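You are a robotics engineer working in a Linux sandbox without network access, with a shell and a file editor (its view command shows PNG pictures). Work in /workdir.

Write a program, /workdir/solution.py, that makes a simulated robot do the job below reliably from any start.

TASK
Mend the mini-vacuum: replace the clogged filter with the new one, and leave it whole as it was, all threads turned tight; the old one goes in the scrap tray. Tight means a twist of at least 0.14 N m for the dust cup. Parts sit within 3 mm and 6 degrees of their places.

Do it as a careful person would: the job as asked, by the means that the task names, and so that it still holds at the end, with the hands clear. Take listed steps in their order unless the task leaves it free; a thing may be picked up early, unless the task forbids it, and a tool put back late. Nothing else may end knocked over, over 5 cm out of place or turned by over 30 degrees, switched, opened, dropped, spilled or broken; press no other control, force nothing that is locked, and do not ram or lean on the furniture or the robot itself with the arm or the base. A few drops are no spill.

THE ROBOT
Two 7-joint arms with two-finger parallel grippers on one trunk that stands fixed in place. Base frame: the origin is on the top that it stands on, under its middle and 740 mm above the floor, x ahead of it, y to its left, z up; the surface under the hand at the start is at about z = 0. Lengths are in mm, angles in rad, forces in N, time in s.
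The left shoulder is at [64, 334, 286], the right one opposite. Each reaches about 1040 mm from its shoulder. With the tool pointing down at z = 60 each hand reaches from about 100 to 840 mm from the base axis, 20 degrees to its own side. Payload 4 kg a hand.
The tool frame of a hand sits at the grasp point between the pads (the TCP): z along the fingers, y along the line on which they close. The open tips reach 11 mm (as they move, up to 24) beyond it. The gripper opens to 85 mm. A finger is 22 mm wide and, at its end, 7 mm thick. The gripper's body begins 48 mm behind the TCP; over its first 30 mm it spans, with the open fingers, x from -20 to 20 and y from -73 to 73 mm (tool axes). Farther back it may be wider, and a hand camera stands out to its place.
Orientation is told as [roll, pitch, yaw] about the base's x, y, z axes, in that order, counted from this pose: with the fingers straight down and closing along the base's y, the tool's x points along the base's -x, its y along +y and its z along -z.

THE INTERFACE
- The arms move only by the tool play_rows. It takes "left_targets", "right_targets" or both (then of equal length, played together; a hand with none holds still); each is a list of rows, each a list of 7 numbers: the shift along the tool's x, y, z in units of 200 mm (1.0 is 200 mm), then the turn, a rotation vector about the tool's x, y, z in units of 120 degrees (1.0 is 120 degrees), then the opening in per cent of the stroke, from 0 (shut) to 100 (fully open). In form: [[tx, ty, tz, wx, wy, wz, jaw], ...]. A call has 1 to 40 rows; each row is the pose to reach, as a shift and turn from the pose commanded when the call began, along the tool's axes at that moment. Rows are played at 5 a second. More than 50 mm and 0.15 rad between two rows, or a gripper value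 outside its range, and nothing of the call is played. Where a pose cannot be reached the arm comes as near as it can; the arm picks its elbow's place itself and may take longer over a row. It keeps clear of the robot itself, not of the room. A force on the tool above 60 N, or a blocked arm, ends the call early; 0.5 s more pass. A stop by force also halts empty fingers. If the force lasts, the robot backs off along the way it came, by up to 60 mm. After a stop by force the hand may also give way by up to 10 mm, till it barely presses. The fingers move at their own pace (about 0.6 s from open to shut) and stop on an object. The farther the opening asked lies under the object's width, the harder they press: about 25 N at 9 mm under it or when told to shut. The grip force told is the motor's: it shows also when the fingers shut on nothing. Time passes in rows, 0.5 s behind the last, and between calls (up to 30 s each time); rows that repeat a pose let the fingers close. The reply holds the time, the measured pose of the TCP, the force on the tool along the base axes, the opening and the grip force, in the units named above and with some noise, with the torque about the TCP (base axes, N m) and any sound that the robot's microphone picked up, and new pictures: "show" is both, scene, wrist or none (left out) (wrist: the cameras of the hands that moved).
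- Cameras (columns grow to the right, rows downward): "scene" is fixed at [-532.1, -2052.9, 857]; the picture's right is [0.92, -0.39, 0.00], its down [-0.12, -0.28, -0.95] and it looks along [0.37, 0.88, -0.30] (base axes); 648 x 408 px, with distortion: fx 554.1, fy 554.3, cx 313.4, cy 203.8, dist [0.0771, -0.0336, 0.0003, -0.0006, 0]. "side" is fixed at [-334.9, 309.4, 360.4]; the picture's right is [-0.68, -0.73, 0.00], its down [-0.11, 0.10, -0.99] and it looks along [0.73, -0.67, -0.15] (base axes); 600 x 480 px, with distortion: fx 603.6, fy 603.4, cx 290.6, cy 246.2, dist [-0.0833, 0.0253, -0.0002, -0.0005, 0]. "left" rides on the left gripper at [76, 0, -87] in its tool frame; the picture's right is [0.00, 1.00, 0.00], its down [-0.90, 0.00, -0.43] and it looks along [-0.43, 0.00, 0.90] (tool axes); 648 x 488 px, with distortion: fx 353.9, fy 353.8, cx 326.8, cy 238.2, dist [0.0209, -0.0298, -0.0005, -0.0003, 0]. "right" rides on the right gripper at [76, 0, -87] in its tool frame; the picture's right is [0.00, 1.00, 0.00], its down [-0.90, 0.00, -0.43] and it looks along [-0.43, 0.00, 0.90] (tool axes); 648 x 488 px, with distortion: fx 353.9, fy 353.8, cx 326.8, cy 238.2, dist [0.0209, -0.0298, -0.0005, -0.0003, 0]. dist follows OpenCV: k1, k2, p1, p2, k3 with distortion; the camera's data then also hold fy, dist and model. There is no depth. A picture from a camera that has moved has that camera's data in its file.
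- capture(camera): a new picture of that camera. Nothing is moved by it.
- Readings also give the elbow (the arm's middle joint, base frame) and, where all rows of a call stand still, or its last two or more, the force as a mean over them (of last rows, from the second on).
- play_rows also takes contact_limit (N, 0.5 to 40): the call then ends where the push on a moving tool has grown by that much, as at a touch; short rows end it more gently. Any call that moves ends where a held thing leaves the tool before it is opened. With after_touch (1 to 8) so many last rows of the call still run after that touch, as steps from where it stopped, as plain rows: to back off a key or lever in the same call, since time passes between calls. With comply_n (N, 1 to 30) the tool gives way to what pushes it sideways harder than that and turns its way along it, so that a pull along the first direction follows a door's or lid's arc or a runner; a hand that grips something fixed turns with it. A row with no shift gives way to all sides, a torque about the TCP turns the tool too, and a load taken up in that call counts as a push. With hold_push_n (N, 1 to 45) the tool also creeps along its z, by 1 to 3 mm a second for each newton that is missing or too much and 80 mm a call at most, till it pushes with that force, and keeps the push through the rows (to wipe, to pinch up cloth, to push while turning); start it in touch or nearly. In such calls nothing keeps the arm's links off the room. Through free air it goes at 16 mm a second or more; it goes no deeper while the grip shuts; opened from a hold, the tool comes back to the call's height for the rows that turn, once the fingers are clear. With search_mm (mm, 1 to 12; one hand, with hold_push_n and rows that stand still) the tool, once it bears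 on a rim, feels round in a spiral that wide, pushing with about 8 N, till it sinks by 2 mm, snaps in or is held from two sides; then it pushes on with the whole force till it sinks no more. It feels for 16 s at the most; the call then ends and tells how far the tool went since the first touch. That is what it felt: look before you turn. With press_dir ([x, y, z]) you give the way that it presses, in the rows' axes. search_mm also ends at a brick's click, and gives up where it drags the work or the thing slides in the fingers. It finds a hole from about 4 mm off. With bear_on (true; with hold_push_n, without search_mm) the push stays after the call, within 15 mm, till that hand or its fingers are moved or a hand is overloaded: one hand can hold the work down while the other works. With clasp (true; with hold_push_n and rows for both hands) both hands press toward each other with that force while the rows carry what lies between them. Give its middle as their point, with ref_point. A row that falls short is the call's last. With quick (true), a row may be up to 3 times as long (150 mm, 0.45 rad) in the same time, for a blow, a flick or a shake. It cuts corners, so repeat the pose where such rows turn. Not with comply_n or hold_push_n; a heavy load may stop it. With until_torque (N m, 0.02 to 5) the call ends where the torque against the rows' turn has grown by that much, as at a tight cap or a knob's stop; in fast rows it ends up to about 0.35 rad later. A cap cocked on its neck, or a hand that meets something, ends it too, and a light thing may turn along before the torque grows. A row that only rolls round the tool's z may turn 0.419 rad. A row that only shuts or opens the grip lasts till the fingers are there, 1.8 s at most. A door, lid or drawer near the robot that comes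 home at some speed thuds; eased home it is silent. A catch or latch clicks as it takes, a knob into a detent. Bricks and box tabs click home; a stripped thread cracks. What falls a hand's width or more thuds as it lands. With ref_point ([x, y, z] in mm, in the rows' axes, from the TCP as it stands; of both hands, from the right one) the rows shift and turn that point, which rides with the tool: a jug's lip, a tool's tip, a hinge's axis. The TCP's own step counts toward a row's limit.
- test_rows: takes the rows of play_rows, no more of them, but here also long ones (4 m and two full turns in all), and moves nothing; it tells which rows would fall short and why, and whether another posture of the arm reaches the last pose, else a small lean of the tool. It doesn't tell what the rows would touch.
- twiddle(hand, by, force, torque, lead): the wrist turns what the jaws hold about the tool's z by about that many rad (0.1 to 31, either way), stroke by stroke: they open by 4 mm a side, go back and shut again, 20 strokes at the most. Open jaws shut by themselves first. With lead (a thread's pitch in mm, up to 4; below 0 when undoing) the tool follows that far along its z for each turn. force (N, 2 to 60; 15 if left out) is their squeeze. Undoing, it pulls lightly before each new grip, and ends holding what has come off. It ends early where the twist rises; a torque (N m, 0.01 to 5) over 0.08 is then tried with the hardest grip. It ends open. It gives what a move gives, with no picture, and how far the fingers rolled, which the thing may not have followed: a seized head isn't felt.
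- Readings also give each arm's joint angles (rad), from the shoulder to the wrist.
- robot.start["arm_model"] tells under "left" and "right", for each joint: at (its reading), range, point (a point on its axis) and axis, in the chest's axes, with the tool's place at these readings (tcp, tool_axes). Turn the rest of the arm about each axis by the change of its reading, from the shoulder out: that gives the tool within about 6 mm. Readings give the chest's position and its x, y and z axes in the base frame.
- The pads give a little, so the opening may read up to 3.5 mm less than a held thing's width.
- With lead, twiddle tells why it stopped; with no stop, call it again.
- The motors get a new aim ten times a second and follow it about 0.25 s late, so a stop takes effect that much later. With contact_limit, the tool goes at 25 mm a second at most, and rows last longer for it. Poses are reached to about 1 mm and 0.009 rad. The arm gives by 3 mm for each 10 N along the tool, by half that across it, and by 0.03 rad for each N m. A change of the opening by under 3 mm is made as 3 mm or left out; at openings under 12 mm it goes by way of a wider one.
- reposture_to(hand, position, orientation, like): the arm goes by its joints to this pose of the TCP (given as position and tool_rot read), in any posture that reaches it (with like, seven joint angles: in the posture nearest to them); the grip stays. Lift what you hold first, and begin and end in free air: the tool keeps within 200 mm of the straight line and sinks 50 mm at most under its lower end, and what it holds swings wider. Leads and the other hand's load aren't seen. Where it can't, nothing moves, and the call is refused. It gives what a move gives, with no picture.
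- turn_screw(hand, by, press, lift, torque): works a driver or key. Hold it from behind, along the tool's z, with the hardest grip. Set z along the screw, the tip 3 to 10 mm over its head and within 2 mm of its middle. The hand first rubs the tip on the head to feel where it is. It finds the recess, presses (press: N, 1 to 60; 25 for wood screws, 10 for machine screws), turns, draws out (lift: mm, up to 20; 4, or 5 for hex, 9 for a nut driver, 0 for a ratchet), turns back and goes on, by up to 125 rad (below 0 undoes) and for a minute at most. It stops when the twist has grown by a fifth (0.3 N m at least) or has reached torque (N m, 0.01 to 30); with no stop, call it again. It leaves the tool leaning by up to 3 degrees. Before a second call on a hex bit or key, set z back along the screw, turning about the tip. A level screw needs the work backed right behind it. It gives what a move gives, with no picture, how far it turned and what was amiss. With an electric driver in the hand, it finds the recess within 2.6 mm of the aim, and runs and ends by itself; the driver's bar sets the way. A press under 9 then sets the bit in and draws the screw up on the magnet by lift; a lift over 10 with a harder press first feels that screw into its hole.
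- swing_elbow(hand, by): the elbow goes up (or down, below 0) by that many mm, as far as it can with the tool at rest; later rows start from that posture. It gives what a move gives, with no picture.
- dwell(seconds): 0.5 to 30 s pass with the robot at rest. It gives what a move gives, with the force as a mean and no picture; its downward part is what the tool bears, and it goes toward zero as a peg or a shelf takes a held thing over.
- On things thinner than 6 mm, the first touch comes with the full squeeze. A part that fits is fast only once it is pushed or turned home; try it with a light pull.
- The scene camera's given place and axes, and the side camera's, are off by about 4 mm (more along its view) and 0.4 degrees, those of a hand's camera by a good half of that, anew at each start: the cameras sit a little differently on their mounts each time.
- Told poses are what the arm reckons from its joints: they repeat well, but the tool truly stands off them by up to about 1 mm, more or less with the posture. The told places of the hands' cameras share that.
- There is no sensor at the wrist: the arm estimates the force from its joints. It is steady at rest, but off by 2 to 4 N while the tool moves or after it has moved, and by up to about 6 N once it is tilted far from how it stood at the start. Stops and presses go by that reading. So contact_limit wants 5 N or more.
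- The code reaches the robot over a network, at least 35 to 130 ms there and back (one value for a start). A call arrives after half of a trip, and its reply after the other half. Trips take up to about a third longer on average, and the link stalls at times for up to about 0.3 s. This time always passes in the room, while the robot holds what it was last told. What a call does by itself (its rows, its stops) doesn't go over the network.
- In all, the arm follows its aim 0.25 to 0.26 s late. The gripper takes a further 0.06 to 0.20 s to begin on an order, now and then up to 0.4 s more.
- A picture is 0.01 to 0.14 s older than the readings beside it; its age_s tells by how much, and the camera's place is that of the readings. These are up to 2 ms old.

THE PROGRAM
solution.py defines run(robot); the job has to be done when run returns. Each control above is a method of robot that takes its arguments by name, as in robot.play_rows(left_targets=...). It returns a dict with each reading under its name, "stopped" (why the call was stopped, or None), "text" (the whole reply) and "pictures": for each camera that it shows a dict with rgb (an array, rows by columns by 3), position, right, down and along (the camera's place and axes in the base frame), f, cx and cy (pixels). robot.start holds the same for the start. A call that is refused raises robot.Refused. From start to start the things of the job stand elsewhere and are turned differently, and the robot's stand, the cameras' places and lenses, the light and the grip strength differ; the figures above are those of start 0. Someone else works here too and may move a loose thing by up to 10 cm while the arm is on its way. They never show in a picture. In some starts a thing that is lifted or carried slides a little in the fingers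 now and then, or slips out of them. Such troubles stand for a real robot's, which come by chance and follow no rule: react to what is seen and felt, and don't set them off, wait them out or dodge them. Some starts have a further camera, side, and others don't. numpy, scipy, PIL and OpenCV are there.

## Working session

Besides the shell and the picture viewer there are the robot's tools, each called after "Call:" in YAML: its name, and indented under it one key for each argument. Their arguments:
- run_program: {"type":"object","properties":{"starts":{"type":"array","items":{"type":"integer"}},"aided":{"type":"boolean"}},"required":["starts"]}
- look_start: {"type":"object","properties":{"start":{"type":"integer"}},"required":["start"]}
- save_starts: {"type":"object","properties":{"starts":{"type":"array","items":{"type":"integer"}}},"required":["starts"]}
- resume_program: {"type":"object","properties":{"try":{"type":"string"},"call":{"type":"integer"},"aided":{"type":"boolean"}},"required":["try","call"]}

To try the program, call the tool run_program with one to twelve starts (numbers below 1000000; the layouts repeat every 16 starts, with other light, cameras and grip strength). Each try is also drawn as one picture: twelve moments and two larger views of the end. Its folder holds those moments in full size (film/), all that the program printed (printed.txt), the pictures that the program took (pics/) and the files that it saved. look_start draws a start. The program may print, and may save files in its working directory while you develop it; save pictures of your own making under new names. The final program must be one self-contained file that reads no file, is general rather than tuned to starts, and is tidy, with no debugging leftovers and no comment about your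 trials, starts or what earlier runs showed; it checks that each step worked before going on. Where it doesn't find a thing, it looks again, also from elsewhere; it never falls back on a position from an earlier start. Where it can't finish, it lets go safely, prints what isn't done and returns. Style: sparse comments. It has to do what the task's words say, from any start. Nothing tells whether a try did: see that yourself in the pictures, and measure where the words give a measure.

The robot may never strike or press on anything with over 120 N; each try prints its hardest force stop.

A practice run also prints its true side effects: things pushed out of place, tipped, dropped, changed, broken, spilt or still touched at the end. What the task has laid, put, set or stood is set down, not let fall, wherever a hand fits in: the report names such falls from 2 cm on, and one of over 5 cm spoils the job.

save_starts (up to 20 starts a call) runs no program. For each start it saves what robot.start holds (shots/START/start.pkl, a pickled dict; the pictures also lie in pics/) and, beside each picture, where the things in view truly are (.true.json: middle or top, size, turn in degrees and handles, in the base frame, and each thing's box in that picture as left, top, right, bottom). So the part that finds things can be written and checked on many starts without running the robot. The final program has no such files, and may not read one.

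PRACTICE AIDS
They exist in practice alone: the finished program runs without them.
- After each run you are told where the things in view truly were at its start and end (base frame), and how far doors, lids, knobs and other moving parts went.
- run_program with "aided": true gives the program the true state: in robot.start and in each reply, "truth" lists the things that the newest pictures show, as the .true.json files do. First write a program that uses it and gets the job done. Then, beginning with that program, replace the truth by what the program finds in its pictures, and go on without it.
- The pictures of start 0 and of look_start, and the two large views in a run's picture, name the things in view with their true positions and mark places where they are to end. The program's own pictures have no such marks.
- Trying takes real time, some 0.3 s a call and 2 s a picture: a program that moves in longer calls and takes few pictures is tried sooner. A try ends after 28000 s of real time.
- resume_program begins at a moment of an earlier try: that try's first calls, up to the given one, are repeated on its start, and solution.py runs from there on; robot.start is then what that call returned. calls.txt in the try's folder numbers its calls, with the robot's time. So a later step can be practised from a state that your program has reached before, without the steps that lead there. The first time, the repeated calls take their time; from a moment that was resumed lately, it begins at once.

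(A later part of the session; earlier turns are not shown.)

Call:
run_program:
  starts: [4,5,6,7,8,9,10,11,12,13,14,15]
  aided: true

```text
start 4: the program ran to its end; ended at 335 s after 202 calls; force stops 0; side effects: none; picture: runs/024_start4/film.png
truly, at the start (base frame, mm): vacuum motor unit middle [280.0, -200.0, 69.0], turned -90.0 degrees; new filter middle [184.0, -147.0, 30.0], turned 19.0 degrees; dust cup middle [280.0, -200.0, 168.0], turned -90.0 degrees; crevice nozzle middle [280.0, -200.0, 227.0], turned -90.0 degrees; scrap top [229.0, -332.0, 4.0], turned -114.0 degrees; mophead leaflet middle [389.0, -660.0, 133.0], turned -90.0 degrees; light switch rocker middle [735.0, -650.0, 453.0], turned to 7.0 degrees (shut -7.0, open 7.0); blue spray head middle [360.0, 9.0, 56.0], turned -90.0 degrees; green spray head middle [435.0, 9.0, 56.0], turned -90.0 degrees; yellow spray head middle [285.0, 9.0, 56.0], turned -90.0 degrees; peg board middle [360.0, 5.0, 26.0], turned -90.0 degrees; vacuum leaflet middle [585.0, -197.0, 133.0], turned -93.0 degrees
truly, at the end (base frame, mm): vacuum motor unit middle [279.0, -199.0, 69.0], turned -91.0 degrees; new filter middle [279.0, -199.0, 140.0], turned -47.0 degrees; dust cup middle [279.0, -199.0, 168.0], turned -171.0 degrees; crevice nozzle middle [279.0, -199.0, 227.0], turned -171.0 degrees; clogged filter middle [230.0, -332.0, 34.0], turned -133.0 degrees; scrap top [229.0, -332.0, 4.0], turned -114.0 degrees; yellow spray head middle [285.0, 9.0, 56.0], turned -90.0 degrees; scrap tray middle [229.0, -332.0, 15.0], turned -114.0 degrees; blue spray head middle [360.0, 9.0, 56.0], turned -90.0 degrees; dosing cup middle [205.0, -5.0, 28.0], turned -90.0 degrees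; green spray head middle [435.0, 9.0, 56.0], turned -90.0 degrees; peg board middle [360.0, 5.0, 26.0], turned -90.0 degrees; vacuum leaflet middle [585.0, -197.0, 133.0], turned -93.0 degrees; sprayer leaflet middle [619.0, 250.0, 133.0], turned -90.0 degrees; swivel post middle [170.0, -450.0, 28.0], turned 0.0 degrees; green screw collar middle [205.0, 70.0, 18.0], turned -90.0 degrees
truly, parts that move: light switch rocker turns from -7 (shut) to 7 (open) degrees: 7 at the start, 7 to 7 on the way, 7 at the end
calls 202 sim 335 real 637 cpu 5

start 5: the program ran to its end; ended at 327 s after 203 calls; force stops 0; side effects: none; picture: runs/024_start5/film.png
truly, at the start (base frame, mm): vacuum motor unit middle [280.0, -200.0, 69.0], turned -90.0 degrees; new filter middle [165.0, -236.0, 30.0], turned -57.0 degrees; dust cup middle [280.0, -200.0, 168.0], turned -90.0 degrees; crevice nozzle middle [280.0, -200.0, 227.0], turned -90.0 degrees; scrap top [377.0, -364.0, 4.0], turned -87.0 degrees; green spray head middle [435.0, 9.0, 56.0], turned -90.0 degrees; mophead leaflet middle [389.0, -660.0, 133.0], turned -90.0 degrees; blue spray head middle [360.0, 9.0, 56.0], turned -90.0 degrees; yellow spray head middle [285.0, 9.0, 56.0], turned -90.0 degrees; peg board middle [360.0, 5.0, 26.0], turned -90.0 degrees; vacuum leaflet middle [599.0, -290.0, 133.0], turned -90.0 degrees; scrap tray middle [377.0, -364.0, 15.0], turned -87.0 degrees; swivel post middle [170.0, -450.0, 28.0], turned 0.0 degrees
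truly, at the end (base frame, mm): vacuum motor unit middle [280.0, -199.0, 69.0], turned -95.0 degrees; new filter middle [280.0, -200.0, 140.0], turned -122.0 degrees; dust cup middle [280.0, -199.0, 168.0], turned -173.0 degrees; crevice nozzle middle [280.0, -199.0, 227.0], turned -173.0 degrees; clogged filter middle [378.0, -362.0, 34.0], turned -84.0 degrees; scrap top [377.0, -364.0, 4.0], turned -87.0 degrees; yellow spray head middle [285.0, 9.0, 56.0], turned -90.0 degrees; blue spray head middle [360.0, 9.0, 56.0], turned -90.0 degrees; dosing cup middle [205.0, -5.0, 28.0], turned -90.0 degrees; scrap tray middle [377.0, -364.0, 15.0], turned -87.0 degrees; green spray head middle [435.0, 9.0, 56.0], turned -90.0 degrees; peg board middle [360.0, 5.0, 26.0], turned -90.0 degrees; sprayer leaflet middle [619.0, 250.0, 133.0], turned -90.0 degrees; swivel post middle [170.0, -450.0, 28.0], turned 0.0 degrees; vacuum leaflet middle [599.0, -290.0, 133.0], turned -90.0 degrees; green screw collar middle [205.0, 70.0, 18.0], turned -90.0 degrees
calls 203 sim 327 real 669 cpu 6

start 6: the program ran to its end; ended at 322 s after 210 calls; force stops 0; side effects: none; picture: runs/024_start6/film.png
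truly, at the start (base frame, mm): vacuum motor unit middle [330.0, -200.0, 69.0], turned -90.0 degrees; new filter middle [188.0, -392.0, 30.0], turned 53.0 degrees; dust cup middle [330.0, -200.0, 168.0], turned -90.0 degrees; crevice nozzle middle [330.0, -200.0, 227.0], turned -90.0 degrees; scrap top [331.0, -357.0, 4.0], turned -95.0 degrees; green spray head middle [485.0, 9.0, 56.0], turned -90.0 degrees; blue spray head middle [410.0, 9.0, 56.0], turned -90.0 degrees; yellow spray head middle [335.0, 9.0, 56.0], turned -90.0 degrees; peg board middle [410.0, 5.0, 26.0], turned -90.0 degrees; swivel post middle [220.0, -450.0, 28.0], turned 0.0 degrees; mophead leaflet middle [439.0, -660.0, 133.0], turned -90.0 degrees; scrap tray middle [331.0, -357.0, 15.0], turned -95.0 degrees; vacuum leaflet middle [650.0, -215.0, 133.0], turned -86.0 degrees; dosing cup middle [255.0, -5.0, 28.0], turned -90.0 degrees; cloth gripper middle [140.0, -450.0, 8.0], turned -90.0 degrees
truly, at the end (base frame, mm): vacuum motor unit middle [331.0, -201.0, 69.0], turned -90.0 degrees; new filter middle [331.0, -201.0, 140.0], turned 35.0 degrees; dust cup middle [331.0, -201.0, 168.0], turned -172.0 degrees; crevice nozzle middle [331.0, -201.0, 227.0], turned -172.0 degrees; clogged filter middle [331.0, -357.0, 34.0], turned -119.0 degrees; scrap top [331.0, -357.0, 4.0], turned -95.0 degrees; yellow spray head middle [335.0, 9.0, 56.0], turned -90.0 degrees; blue spray head middle [410.0, 9.0, 56.0], turned -90.0 degrees; scrap tray middle [331.0, -357.0, 15.0], turned -95.0 degrees; dosing cup middle [255.0, -5.0, 28.0], turned -90.0 degrees; green spray head middle [485.0, 9.0, 56.0], turned -90.0 degrees; peg board middle [410.0, 5.0, 26.0], turned -90.0 degrees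; vacuum leaflet middle [650.0, -215.0, 133.0], turned -86.0 degrees; swivel post middle [220.0, -450.0, 28.0], turned 0.0 degrees; sprayer leaflet middle [669.0, 250.0, 133.0], turned -90.0 degrees; green screw collar middle [255.0, 70.0, 18.0], turned -90.0 degrees
calls 210 sim 322 real 631 cpu 7

start 7: the program ran to its end; ended at 313 s after 197 calls; force stops 0; side effects: none; picture: runs/024_start7/film.png
truly, at the start (base frame, mm): vacuum motor unit middle [280.0, -300.0, 69.0], turned -90.0 degrees; new filter middle [140.0, -341.0, 30.0], turned -48.0 degrees; dust cup middle [280.0, -300.0, 168.0], turned -90.0 degrees; crevice nozzle middle [280.0, -300.0, 227.0], turned -90.0 degrees; scrap top [269.0, -428.0, 4.0], turned 15.0 degrees; scrap tray middle [269.0, -428.0, 15.0], turned 15.0 degrees; blue spray head middle [360.0, -91.0, 56.0], turned -90.0 degrees; green spray head middle [435.0, -91.0, 56.0], turned -90.0 degrees; yellow spray head middle [285.0, -91.0, 56.0], turned -90.0 degrees; vacuum leaflet middle [610.0, -313.0, 133.0], turned -90.0 degrees; swivel post middle [170.0, -550.0, 28.0], turned 0.0 degrees; mophead leaflet middle [389.0, -760.0, 133.0], turned -90.0 degrees; peg board middle [360.0, -95.0, 26.0], turned -90.0 degrees; dosing cup middle [205.0, -105.0, 28.0], turned -90.0 degrees; cloth gripper middle [90.0, -550.0, 8.0], turned -90.0 degrees; green screw collar middle [205.0, -30.0, 18.0], turned -90.0 degrees
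truly, at the end (base frame, mm): vacuum motor unit middle [280.0, -300.0, 69.0], turned -91.0 degrees; new filter middle [280.0, -301.0, 140.0], turned -24.0 degrees; dust cup middle [280.0, -300.0, 168.0], turned -130.0 degrees; crevice nozzle middle [280.0, -300.0, 227.0], turned -130.0 degrees; clogged filter middle [268.0, -427.0, 34.0], turned -150.0 degrees; scrap top [269.0, -428.0, 4.0], turned 15.0 degrees; yellow spray head middle [285.0, -91.0, 56.0], turned -90.0 degrees; scrap tray middle [269.0, -428.0, 15.0], turned 15.0 degrees; blue spray head middle [360.0, -91.0, 56.0], turned -90.0 degrees; dosing cup middle [205.0, -105.0, 28.0], turned -90.0 degrees; green spray head middle [435.0, -91.0, 56.0], turned -90.0 degrees; peg board middle [360.0, -95.0, 26.0], turned -90.0 degrees; sprayer leaflet middle [619.0, 150.0, 133.0], turned -90.0 degrees; vacuum leaflet middle [610.0, -313.0, 133.0], turned -90.0 degrees; swivel post middle [170.0, -550.0, 28.0], turned 0.0 degrees; green screw collar middle [205.0, -30.0, 18.0], turned -90.0 degrees
calls 197 sim 313 real 617 cpu 5

start 8: the program ran to its end; ended at 324 s after 201 calls; force stops 0; side effects: none; picture: runs/024_start8/film.png
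truly, at the start (base frame, mm): vacuum motor unit middle [230.0, -200.0, 69.0], turned -90.0 degrees; new filter middle [335.0, -217.0, 30.0], turned 131.0 degrees; dust cup middle [230.0, -200.0, 168.0], turned -90.0 degrees; crevice nozzle middle [230.0, -200.0, 227.0], turned -90.0 degrees; scrap top [249.0, -347.0, 4.0], turned -158.0 degrees; green spray head middle [385.0, 9.0, 56.0], turned -90.0 degrees; blue spray head middle [310.0, 9.0, 56.0], turned -90.0 degrees; mophead leaflet middle [339.0, -660.0, 133.0], turned -90.0 degrees; light switch rocker middle [685.0, -650.0, 453.0], turned to 7.0 degrees (shut -7.0, open 7.0); vacuum leaflet middle [561.0, -213.0, 133.0], turned -90.0 degrees; yellow spray head middle [235.0, 9.0, 56.0], turned -90.0 degrees; peg board middle [310.0, 5.0, 26.0], turned -90.0 degrees; sprayer leaflet middle [569.0, 250.0, 133.0], turned -90.0 degrees; scrap tray middle [249.0, -347.0, 15.0], turned -158.0 degrees
truly, at the end (base frame, mm): vacuum motor unit middle [231.0, -200.0, 69.0], turned -94.0 degrees; new filter middle [231.0, -200.0, 140.0], turned 151.0 degrees; dust cup middle [231.0, -200.0, 168.0], turned -145.0 degrees; crevice nozzle middle [231.0, -200.0, 227.0], turned -145.0 degrees; clogged filter middle [249.0, -346.0, 34.0], turned -162.0 degrees; scrap top [249.0, -347.0, 4.0], turned -158.0 degrees; yellow spray head middle [235.0, 9.0, 56.0], turned -90.0 degrees; blue spray head middle [310.0, 9.0, 56.0], turned -90.0 degrees; scrap tray middle [249.0, -347.0, 15.0], turned -158.0 degrees; dosing cup middle [155.0, -5.0, 28.0], turned -90.0 degrees; green spray head middle [385.0, 9.0, 56.0], turned -90.0 degrees; peg board middle [310.0, 5.0, 26.0], turned -90.0 degrees; sprayer leaflet middle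 [569.0, 250.0, 133.0], turned -90.0 degrees; swivel post middle [120.0, -450.0, 28.0], turned 0.0 degrees; vacuum leaflet middle [561.0, -213.0, 133.0], turned -90.0 degrees; green screw collar middle [155.0, 70.0, 18.0], turned -90.0 degrees
truly, parts that move: light switch rocker turns from -7 (shut) to 7 (open) degrees: 7 at the start, 7 to 7 on the way, 7 at the end
calls 201 sim 324 real 620 cpu 5

start 9: the program ran to its end; ended at 315 s after 204 calls; force stops 0; side effects: none; picture: runs/024_start9/film.png
truly, at the start (base frame, mm): vacuum motor unit middle [230.0, -200.0, 69.0], turned -90.0 degrees; new filter middle [309.0, -181.0, 30.0], turned -3.0 degrees; dust cup middle [230.0, -200.0, 168.0], turned -90.0 degrees; crevice nozzle middle [230.0, -200.0, 227.0], turned -90.0 degrees; scrap top [278.0, -350.0, 4.0], turned -124.0 degrees; light switch rocker middle [685.0, -650.0, 453.0], turned to 7.0 degrees (shut -7.0, open 7.0); mophead leaflet middle [339.0, -660.0, 133.0], turned -90.0 degrees; green spray head middle [385.0, 9.0, 56.0], turned -90.0 degrees; blue spray head middle [310.0, 9.0, 56.0], turned -90.0 degrees; yellow spray head middle [235.0, 9.0, 56.0], turned -90.0 degrees; scrap tray middle [278.0, -350.0, 15.0], turned -124.0 degrees; vacuum leaflet middle [546.0, -221.0, 133.0], turned -91.0 degrees; peg board middle [310.0, 5.0, 26.0], turned -90.0 degrees
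truly, at the end (base frame, mm): vacuum motor unit middle [229.0, -199.0, 69.0], turned -91.0 degrees; new filter middle [229.0, -199.0, 140.0], turned -21.0 degrees; dust cup middle [229.0, -199.0, 168.0], turned 178.0 degrees; crevice nozzle middle [229.0, -199.0, 227.0], turned 178.0 degrees; clogged filter middle [278.0, -350.0, 34.0], turned -138.0 degrees; scrap top [278.0, -350.0, 4.0], turned -124.0 degrees; yellow spray head middle [235.0, 9.0, 56.0], turned -90.0 degrees; blue spray head middle [310.0, 9.0, 56.0], turned -90.0 degrees; scrap tray middle [278.0, -350.0, 15.0], turned -124.0 degrees; dosing cup middle [155.0, -5.0, 28.0], turned -90.0 degrees; green spray head middle [385.0, 9.0, 56.0], turned -90.0 degrees; peg board middle [310.0, 5.0, 26.0], turned -90.0 degrees; sprayer leaflet middle [569.0, 250.0, 133.0], turned -90.0 degrees; vacuum leaflet middle [546.0, -221.0, 133.0], turned -91.0 degrees; green screw collar middle [155.0, 70.0, 18.0], turned -90.0 degrees; cloth gripper middle [40.0, -450.0, 8.0], turned -90.0 degrees
truly, parts that move: light switch rocker turns from -7 (shut) to 7 (open) degrees: 7 at the start, 7 to 7 on the way, 7 at the end
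calls 204 sim 315 real 600 cpu 5

start 10: the program ran to its end; ended at 314 s after 203 calls; force stops 0; side effects: none; picture: runs/024_start10/film.png
truly, at the start (base frame, mm): vacuum motor unit middle [330.0, -300.0, 69.0], turned -90.0 degrees; new filter middle [331.0, -404.0, 30.0], turned 163.0 degrees; dust cup middle [330.0, -300.0, 168.0], turned -90.0 degrees; crevice nozzle middle [330.0, -300.0, 227.0], turned -90.0 degrees; scrap top [183.0, -433.0, 4.0], turned -106.0 degrees; green spray head middle [485.0, -91.0, 56.0], turned -90.0 degrees; blue spray head middle [410.0, -91.0, 56.0], turned -90.0 degrees; yellow spray head middle [335.0, -91.0, 56.0], turned -90.0 degrees; peg board middle [410.0, -95.0, 26.0], turned -90.0 degrees; vacuum leaflet middle [649.0, -313.0, 133.0], turned -96.0 degrees; dosing cup middle [255.0, -105.0, 28.0], turned -90.0 degrees; green screw collar middle [255.0, -30.0, 18.0], turned -90.0 degrees; sprayer leaflet middle [669.0, 150.0, 133.0], turned -90.0 degrees; mophead leaflet middle [439.0, -760.0, 133.0], turned -90.0 degrees; yellow screw collar middle [255.0, 40.0, 18.0], turned -90.0 degrees
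truly, at the end (base frame, mm): vacuum motor unit middle [331.0, -301.0, 69.0], turned -90.0 degrees; new filter middle [331.0, -301.0, 140.0], turned -143.0 degrees; dust cup middle [331.0, -301.0, 168.0], turned -134.0 degrees; crevice nozzle middle [331.0, -301.0, 227.0], turned -134.0 degrees; clogged filter middle [183.0, -432.0, 34.0], turned -131.0 degrees; scrap top [183.0, -433.0, 4.0], turned -106.0 degrees; yellow spray head middle [335.0, -91.0, 56.0], turned -90.0 degrees; blue spray head middle [410.0, -91.0, 56.0], turned -90.0 degrees; dosing cup middle [255.0, -105.0, 28.0], turned -90.0 degrees; scrap tray middle [183.0, -433.0, 15.0], turned -106.0 degrees; green spray head middle [485.0, -91.0, 56.0], turned -90.0 degrees; peg board middle [410.0, -95.0, 26.0], turned -90.0 degrees; vacuum leaflet middle [649.0, -313.0, 133.0], turned -96.0 degrees; swivel post middle [220.0, -550.0, 28.0], turned 0.0 degrees; sprayer leaflet middle [669.0, 150.0, 133.0], turned -90.0 degrees; green screw collar middle [255.0, -30.0, 18.0], turned -90.0 degrees
calls 203 sim 314 real 593 cpu 7

start 11: the program ran to its end; ended at 316 s after 203 calls; force stops 0; side effects: none; picture: runs/024_start11/film.png
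truly, at the start (base frame, mm): vacuum motor unit middle [330.0, -250.0, 69.0], turned -90.0 degrees; new filter middle [172.0, -246.0, 30.0], turned 139.0 degrees; dust cup middle [330.0, -250.0, 168.0], turned -90.0 degrees; crevice nozzle middle [330.0, -250.0, 227.0], turned -90.0 degrees; scrap top [283.0, -381.0, 4.0], turned -100.0 degrees; mophead leaflet middle [439.0, -710.0, 133.0], turned -90.0 degrees; blue spray head middle [410.0, -41.0, 56.0], turned -90.0 degrees; yellow spray head middle [335.0, -41.0, 56.0], turned -90.0 degrees; scrap tray middle [283.0, -381.0, 15.0], turned -100.0 degrees; swivel post middle [220.0, -500.0, 28.0], turned 0.0 degrees; green spray head middle [485.0, -41.0, 56.0], turned -90.0 degrees; vacuum leaflet middle [641.0, -251.0, 133.0], turned -93.0 degrees; dosing cup middle [255.0, -55.0, 28.0], turned -90.0 degrees; peg board middle [410.0, -45.0, 26.0], turned -90.0 degrees; cloth gripper middle [140.0, -500.0, 8.0], turned -90.0 degrees; light switch rocker middle [785.0, -700.0, 453.0], turned to 7.0 degrees (shut -7.0, open 7.0)
truly, at the end (base frame, mm): vacuum motor unit middle [329.0, -249.0, 69.0], turned -92.0 degrees; new filter middle [330.0, -250.0, 140.0], turned 114.0 degrees; dust cup middle [329.0, -249.0, 168.0], turned -144.0 degrees; crevice nozzle middle [329.0, -249.0, 227.0], turned -144.0 degrees; clogged filter middle [283.0, -382.0, 34.0], turned -121.0 degrees; scrap top [283.0, -381.0, 4.0], turned -100.0 degrees; yellow spray head middle [335.0, -41.0, 56.0], turned -90.0 degrees; scrap tray middle [283.0, -381.0, 15.0], turned -100.0 degrees; blue spray head middle [410.0, -41.0, 56.0], turned -90.0 degrees; dosing cup middle [255.0, -55.0, 28.0], turned -90.0 degrees; green spray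 head middle [485.0, -41.0, 56.0], turned -90.0 degrees; peg board middle [410.0, -45.0, 26.0], turned -90.0 degrees; vacuum leaflet middle [641.0, -251.0, 133.0], turned -93.0 degrees; sprayer leaflet middle [669.0, 200.0, 133.0], turned -90.0 degrees; swivel post middle [220.0, -500.0, 28.0], turned 0.0 degrees; green screw collar middle [255.0, 20.0, 18.0], turned -90.0 degrees
truly, parts that move: light switch rocker turns from -7 (shut) to 7 (open) degrees: 7 at the start, 7 to 7 on the way, 7 at the end
calls 203 sim 316 real 635 cpu 7

start 12: the program ran to its end; ended at 253 s after 184 calls; force stops 0; side effects: sv motor is still touched; picture: runs/024_start12/film.png
truly, at the start (base frame, mm): vacuum motor unit middle [330.0, -200.0, 69.0], turned -90.0 degrees; new filter middle [189.0, -360.0, 30.0], turned -156.0 degrees; dust cup middle [330.0, -200.0, 168.0], turned -90.0 degrees; crevice nozzle middle [330.0, -200.0, 227.0], turned -90.0 degrees; scrap top [299.0, -335.0, 4.0], turned -98.0 degrees; green spray head middle [485.0, 9.0, 56.0], turned -90.0 degrees; blue spray head middle [410.0, 9.0, 56.0], turned -90.0 degrees; yellow spray head middle [335.0, 9.0, 56.0], turned -90.0 degrees; vacuum leaflet middle [654.0, -199.0, 133.0], turned -87.0 degrees; peg board middle [410.0, 5.0, 26.0], turned -90.0 degrees; mophead leaflet middle [439.0, -660.0, 133.0], turned -90.0 degrees; dosing cup middle [255.0, -5.0, 28.0], turned -90.0 degrees; scrap tray middle [299.0, -335.0, 15.0], turned -98.0 degrees; swivel post middle [220.0, -450.0, 28.0], turned 0.0 degrees; green screw collar middle [255.0, 70.0, 18.0], turned -90.0 degrees
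truly, at the end (base frame, mm): vacuum motor unit middle [330.0, -201.0, 69.0], turned -89.0 degrees; new filter middle [331.0, -202.0, 140.0], turned -119.0 degrees; mesh shroud middle [331.0, -202.0, 148.0], turned -99.0 degrees; dust cup middle [123.0, 12.0, 28.0], turned -114.0 degrees; crevice nozzle middle [70.0, 36.0, 28.0], turned -112.0 degrees; clogged filter middle [315.0, -337.0, 34.0], turned -120.0 degrees; scrap top [299.0, -335.0, 4.0], turned -98.0 degrees; scrap tray middle [299.0, -335.0, 15.0], turned -98.0 degrees; yellow spray head middle [335.0, 9.0, 56.0], turned -90.0 degrees; dosing cup middle [255.0, -5.0, 28.0], turned -90.0 degrees; blue spray head middle [410.0, 9.0, 56.0], turned -90.0 degrees; peg board middle [410.0, 5.0, 26.0], turned -90.0 degrees; green spray head middle [485.0, 9.0, 56.0], turned -90.0 degrees; swivel post middle [220.0, -450.0, 28.0], turned 0.0 degrees; green screw collar middle [255.0, 70.0, 18.0], turned -90.0 degrees; vacuum leaflet middle [654.0, -199.0, 133.0], turned -87.0 degrees
calls 184 sim 253 real 459 cpu 7 Dropped('the dust cup slipped out of the fingers')

start 13: the program ran to its end; ended at 390 s after 205 calls; force stops 0; side effects: none; picture: runs/024_start13/film.png
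truly, at the start (base frame, mm): vacuum motor unit middle [280.0, -250.0, 69.0], turned -90.0 degrees; new filter middle [340.0, -195.0, 30.0], turned -22.0 degrees; dust cup middle [280.0, -250.0, 168.0], turned -90.0 degrees; crevice nozzle middle [280.0, -250.0, 227.0], turned -90.0 degrees; scrap top [411.0, -343.0, 4.0], turned -88.0 degrees; green spray head middle [435.0, -41.0, 56.0], turned -90.0 degrees; blue spray head middle [360.0, -41.0, 56.0], turned -90.0 degrees; yellow spray head middle [285.0, -41.0, 56.0], turned -90.0 degrees; peg board middle [360.0, -45.0, 26.0], turned -90.0 degrees; vacuum leaflet middle [597.0, -267.0, 133.0], turned -89.0 degrees; mophead leaflet middle [389.0, -710.0, 133.0], turned -90.0 degrees; light switch rocker middle [735.0, -700.0, 453.0], turned to 7.0 degrees (shut -7.0, open 7.0); sprayer leaflet middle [619.0, 200.0, 133.0], turned -90.0 degrees; dosing cup middle [205.0, -55.0, 28.0], turned -90.0 degrees; scrap tray middle [411.0, -343.0, 15.0], turned -88.0 degrees
truly, at the end (base frame, mm): vacuum motor unit middle [281.0, -251.0, 69.0], turned -90.0 degrees; new filter middle [281.0, -251.0, 140.0], turned -5.0 degrees; dust cup middle [281.0, -251.0, 168.0], turned -57.0 degrees; crevice nozzle middle [281.0, -251.0, 227.0], turned -57.0 degrees; clogged filter middle [411.0, -343.0, 34.0], turned -131.0 degrees; scrap top [411.0, -343.0, 4.0], turned -88.0 degrees; yellow spray head middle [285.0, -41.0, 56.0], turned -90.0 degrees; blue spray head middle [360.0, -41.0, 56.0], turned -90.0 degrees; scrap tray middle [411.0, -343.0, 15.0], turned -88.0 degrees; dosing cup middle [205.0, -55.0, 28.0], turned -90.0 degrees; green spray head middle [435.0, -41.0, 56.0], turned -90.0 degrees; peg board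 middle [360.0, -45.0, 26.0], turned -90.0 degrees; sprayer leaflet middle [619.0, 200.0, 133.0], turned -90.0 degrees; vacuum leaflet middle [597.0, -267.0, 133.0], turned -89.0 degrees; swivel post middle [170.0, -500.0, 28.0], turned 0.0 degrees; green screw collar middle [205.0, 20.0, 18.0], turned -90.0 degrees
truly, parts that move: light switch rocker turns from -7 (shut) to 7 (open) degrees: 7 at the start, 7 to 7 on the way, 7 at the end
calls 205 sim 390 real 891 cpu 5

start 14: the program ran to its end; ended at 325 s after 204 calls; force stops 0; side effects: none; picture: runs/024_start14/film.png
truly, at the start (base frame, mm): vacuum motor unit middle [230.0, -200.0, 69.0], turned -90.0 degrees; new filter middle [102.0, -176.0, 30.0], turned -139.0 degrees; dust cup middle [230.0, -200.0, 168.0], turned -90.0 degrees; crevice nozzle middle [230.0, -200.0, 227.0], turned -90.0 degrees; scrap top [254.0, -326.0, 4.0], turned 166.0 degrees; green spray head middle [385.0, 9.0, 56.0], turned -90.0 degrees; blue spray head middle [310.0, 9.0, 56.0], turned -90.0 degrees; yellow spray head middle [235.0, 9.0, 56.0], turned -90.0 degrees; mophead leaflet middle [339.0, -660.0, 133.0], turned -90.0 degrees; light switch rocker middle [685.0, -650.0, 453.0], turned to 7.0 degrees (shut -7.0, open 7.0); vacuum leaflet middle [558.0, -307.0, 133.0], turned -93.0 degrees; scrap tray middle [254.0, -326.0, 15.0], turned 166.0 degrees; peg board middle [310.0, 5.0, 26.0], turned -90.0 degrees
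truly, at the end (base frame, mm): vacuum motor unit middle [229.0, -200.0, 69.0], turned -91.0 degrees; new filter middle [229.0, -200.0, 140.0], turned -175.0 degrees; dust cup middle [229.0, -200.0, 168.0], turned -154.0 degrees; crevice nozzle middle [229.0, -200.0, 227.0], turned -154.0 degrees; clogged filter middle [255.0, -326.0, 34.0], turned -76.0 degrees; scrap top [254.0, -326.0, 4.0], turned 166.0 degrees; yellow spray head middle [235.0, 9.0, 56.0], turned -90.0 degrees; scrap tray middle [254.0, -326.0, 15.0], turned 166.0 degrees; blue spray head middle [310.0, 9.0, 56.0], turned -90.0 degrees; dosing cup middle [155.0, -5.0, 28.0], turned -90.0 degrees; green spray head middle [385.0, 9.0, 56.0], turned -90.0 degrees; peg board middle [310.0, 5.0, 26.0], turned -90.0 degrees; sprayer leaflet middle [569.0, 250.0, 133.0], turned -90.0 degrees; swivel post middle [120.0, -450.0, 28.0], turned 0.0 degrees; green screw collar middle [155.0, 70.0, 18.0], turned -90.0 degrees; vacuum leaflet middle [558.0, -307.0, 133.0], turned -93.0 degrees
truly, parts that move: light switch rocker turns from -7 (shut) to 7 (open) degrees: 7 at the start, 7 to 7 on the way, 7 at the end
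calls 204 sim 325 real 610 cpu 5

start 15: the program ran to its end; ended at 322 s after 203 calls; force stops 0; side effects: none; picture: runs/024_start15/film.png
truly, at the start (base frame, mm): vacuum motor unit middle [280.0, -200.0, 69.0], turned -90.0 degrees; new filter middle [159.0, -286.0, 30.0], turned 150.0 degrees; dust cup middle [280.0, -200.0, 168.0], turned -90.0 degrees; crevice nozzle middle [280.0, -200.0, 227.0], turned -90.0 degrees; scrap top [376.0, -353.0, 4.0], turned -67.0 degrees; mophead leaflet middle [389.0, -660.0, 133.0], turned -90.0 degrees; scrap tray middle [376.0, -353.0, 15.0], turned -67.0 degrees; swivel post middle [170.0, -450.0, 28.0], turned 0.0 degrees; blue spray head middle [360.0, 9.0, 56.0], turned -90.0 degrees; green spray head middle [435.0, 9.0, 56.0], turned -90.0 degrees; yellow spray head middle [285.0, 9.0, 56.0], turned -90.0 degrees; light switch rocker middle [735.0, -650.0, 453.0], turned to 7.0 degrees (shut -7.0, open 7.0); mop frame middle [140.0, -645.0, 24.0], turned -90.0 degrees; cloth gripper middle [90.0, -450.0, 8.0], turned -90.0 degrees; peg board middle [360.0, 5.0, 26.0], turned -90.0 degrees
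truly, at the end (base frame, mm): vacuum motor unit middle [279.0, -199.0, 69.0], turned -93.0 degrees; new filter middle [279.0, -200.0, 140.0], turned -178.0 degrees; dust cup middle [279.0, -199.0, 168.0], turned -157.0 degrees; crevice nozzle middle [279.0, -199.0, 227.0], turned -157.0 degrees; clogged filter middle [376.0, -354.0, 34.0], turned -121.0 degrees; scrap top [376.0, -353.0, 4.0], turned -67.0 degrees; yellow spray head middle [285.0, 9.0, 56.0], turned -90.0 degrees; blue spray head middle [360.0, 9.0, 56.0], turned -90.0 degrees; scrap tray middle [376.0, -353.0, 15.0], turned -67.0 degrees; dosing cup middle [205.0, -5.0, 28.0], turned -90.0 degrees; green spray head middle [435.0, 9.0, 56.0], turned -90.0 degrees; peg board middle [360.0, 5.0, 26.0], turned -90.0 degrees; sprayer leaflet middle [619.0, 250.0, 133.0], turned -90.0 degrees; swivel post middle [170.0, -450.0, 28.0], turned 0.0 degrees; vacuum leaflet middle [608.0, -228.0, 133.0], turned -90.0 degrees; green screw collar middle [205.0, 70.0, 18.0], turned -90.0 degrees
truly, parts that move: light switch rocker turns from -7 (shut) to 7 (open) degrees: 7 at the start, 7 to 7 on the way, 7 at the end
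calls 203 sim 322 real 636 cpu 5
```

```bash
cd /workdir; sed -i 's/<(8 if n==.dust cup. else 4)/<(8 if n in("dust cup","new filter") else 4)/' tools/fake.py; python3 tools/sum.py 024
```

```text
== 024_start4 calls 202 sim 335 real 637 cpu 5
   moved? 173 PIC grasp<screw_on mesh shroud [278, -198, 148] y-80 t1
   short 6.199999999999989 turned -494.99999999999994
   tw 0.541 strokes: 2 stopped: the twist at the wrist r
== 024_start5 calls 203 sim 327 real 669 cpu 6
   short 6.400000000000034 turned -494.99999999999994
   tw 0.541 strokes: 3 stopped: the twist at the wrist r
== 024_start6 calls 210 sim 322 real 631 cpu 7
   112 test travel<go_above: right hand would fall short: row 12, 13, 14, 15, 16 (row 12: joint 1 at its end (1 is at the shoulder); 
   113 test travel<go_above: right hand would fall short: row 14, 15, 16, 17, 18, 19, 20 (row 14: joint 1 at its end (1 is at the sho
   114 test travel<go_above: right hand would fall short: row 14, 15, 16, 17, 18, 19, 20 (row 14: joint 1 at its end (1 is at the sho
   115 test travel<go_above: right hand would fall short: row 17, 18, 19, 20, 21, 22, 23 (row 17: joint 1 at its end (1 is at the sho
   116 test travel<go_above: right hand would fall short: row 15, 16, 17, 18, 19, 20, 21, 22, 23 (row 15: joint 1 at its end (1 is at
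   143 t200 R  lift<transfer p[454.4 -335.0 47.2] F[1.1 -1.1 -2.1] o33.6 ff0.9 q7 1.0 stopped in row 2 (right hand): the held thing left the tool
   slide foam sleeve [ 0.9  0.  39.4] [ 0.1  0.  43.6] 0 @ 146 PIC feel_in_hand<lift foam sleeve [4
   short 6.100000000000023 turned -494.99999999999994
   tw 0.559 strokes: 2 stopped: the twist at the wrist r
== 024_start7 calls 197 sim 313 real 617 cpu 5
   189 t278 R  twist<screw_on p[280.4 -299.8 203.9] F[0.2 0.6 1.8] o55.6 ff24.7 q7 -2.6 stopped in row 18 (right hand): the torque grew by the amount asked
   short 6.399999999999977 turned -482.8910501508795
   tw 0.716 strokes: 2 stopped: the twist at the wrist r
== 024_start8 calls 201 sim 324 real 620 cpu 5
   193 t282 R  twist<screw_on p[230.2 -200.9 207.4] F[-0.1 0.1 0.2] o55.6 ff43.2 q7 1.1 stopped in row 3 (right hand): the torque grew by the amount asked
   short 5.799999999999983 turned -190.99424611014038
   tw 5.829 strokes: 4 stopped: the twist at the wrist r
== 024_start9 calls 204 sim 315 real 600 cpu 5
   moved? 174 PIC grasp<screw_on mesh shroud [228, -198, 148] y-91 t1
   short 6.800000000000011 turned -494.99999999999994
   tw 0.559 strokes: 2 stopped: the twist at the wrist r
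== 024_start10 calls 203 sim 314 real 593 cpu 7
   moved? 174 PIC grasp<screw_on new filter [331, -303, 140] y-142 t1; mesh shroud [332, -303, 148] y-77 t1
   short 6.600000000000023 turned -494.99999999999994
   tw 0.559 strokes: 2 stopped: the twist at the wrist r
== 024_start11 calls 203 sim 316 real 635 cpu 7
   short 5.799999999999983 turned -494.99999999999994
   tw 0.541 strokes: 2 stopped: the twist at the wrist r
== 024_start12 calls 184 sim 253 real 459 cpu 7 Dropped('the dust cup slipped out of the fingers')
   180 t251 R  lift<screw_on p[160.7 -84.7 170.6] F[-0.3 0.5 -2.0] o0.0 ff19.7 q7 0.2 stopped in row 6 (right hand): the held thing left the tool
== 024_start13 calls 205 sim 390 real 891 cpu 5
   moved? 175 PIC grasp<screw_on new filter [281, -253, 140] y-3 t1
   search 188 [0.7, -1.3, 0.2]
   short 11.0 turned -494.99999999999994
   tw 8.831 strokes: 5 stopped: the twist at the wrist r
== 024_start14 calls 204 sim 325 real 610 cpu 5
   short 6.599999999999966 turned -494.99999999999994
   tw 0.541 strokes: 2 stopped: the twist at the wrist r
== 024_start15 calls 203 sim 322 real 636 cpu 5
   slide foam sleeve [-0.5  0.  40.1] [ 0.1  0.  42.4] 0 @ 138 PIC feel_in_hand<lift foam sleeve [4
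   slide foam sleeve [ 0.1  0.  42.4] [-0.1  0.  44.8] 0 @ 141 PIC feel_in_hand<lower foam sleeve [
   short 7.0 turned -494.99999999999994
   tw 0.75 strokes: 3 stopped: the twist at the wrist ro
```

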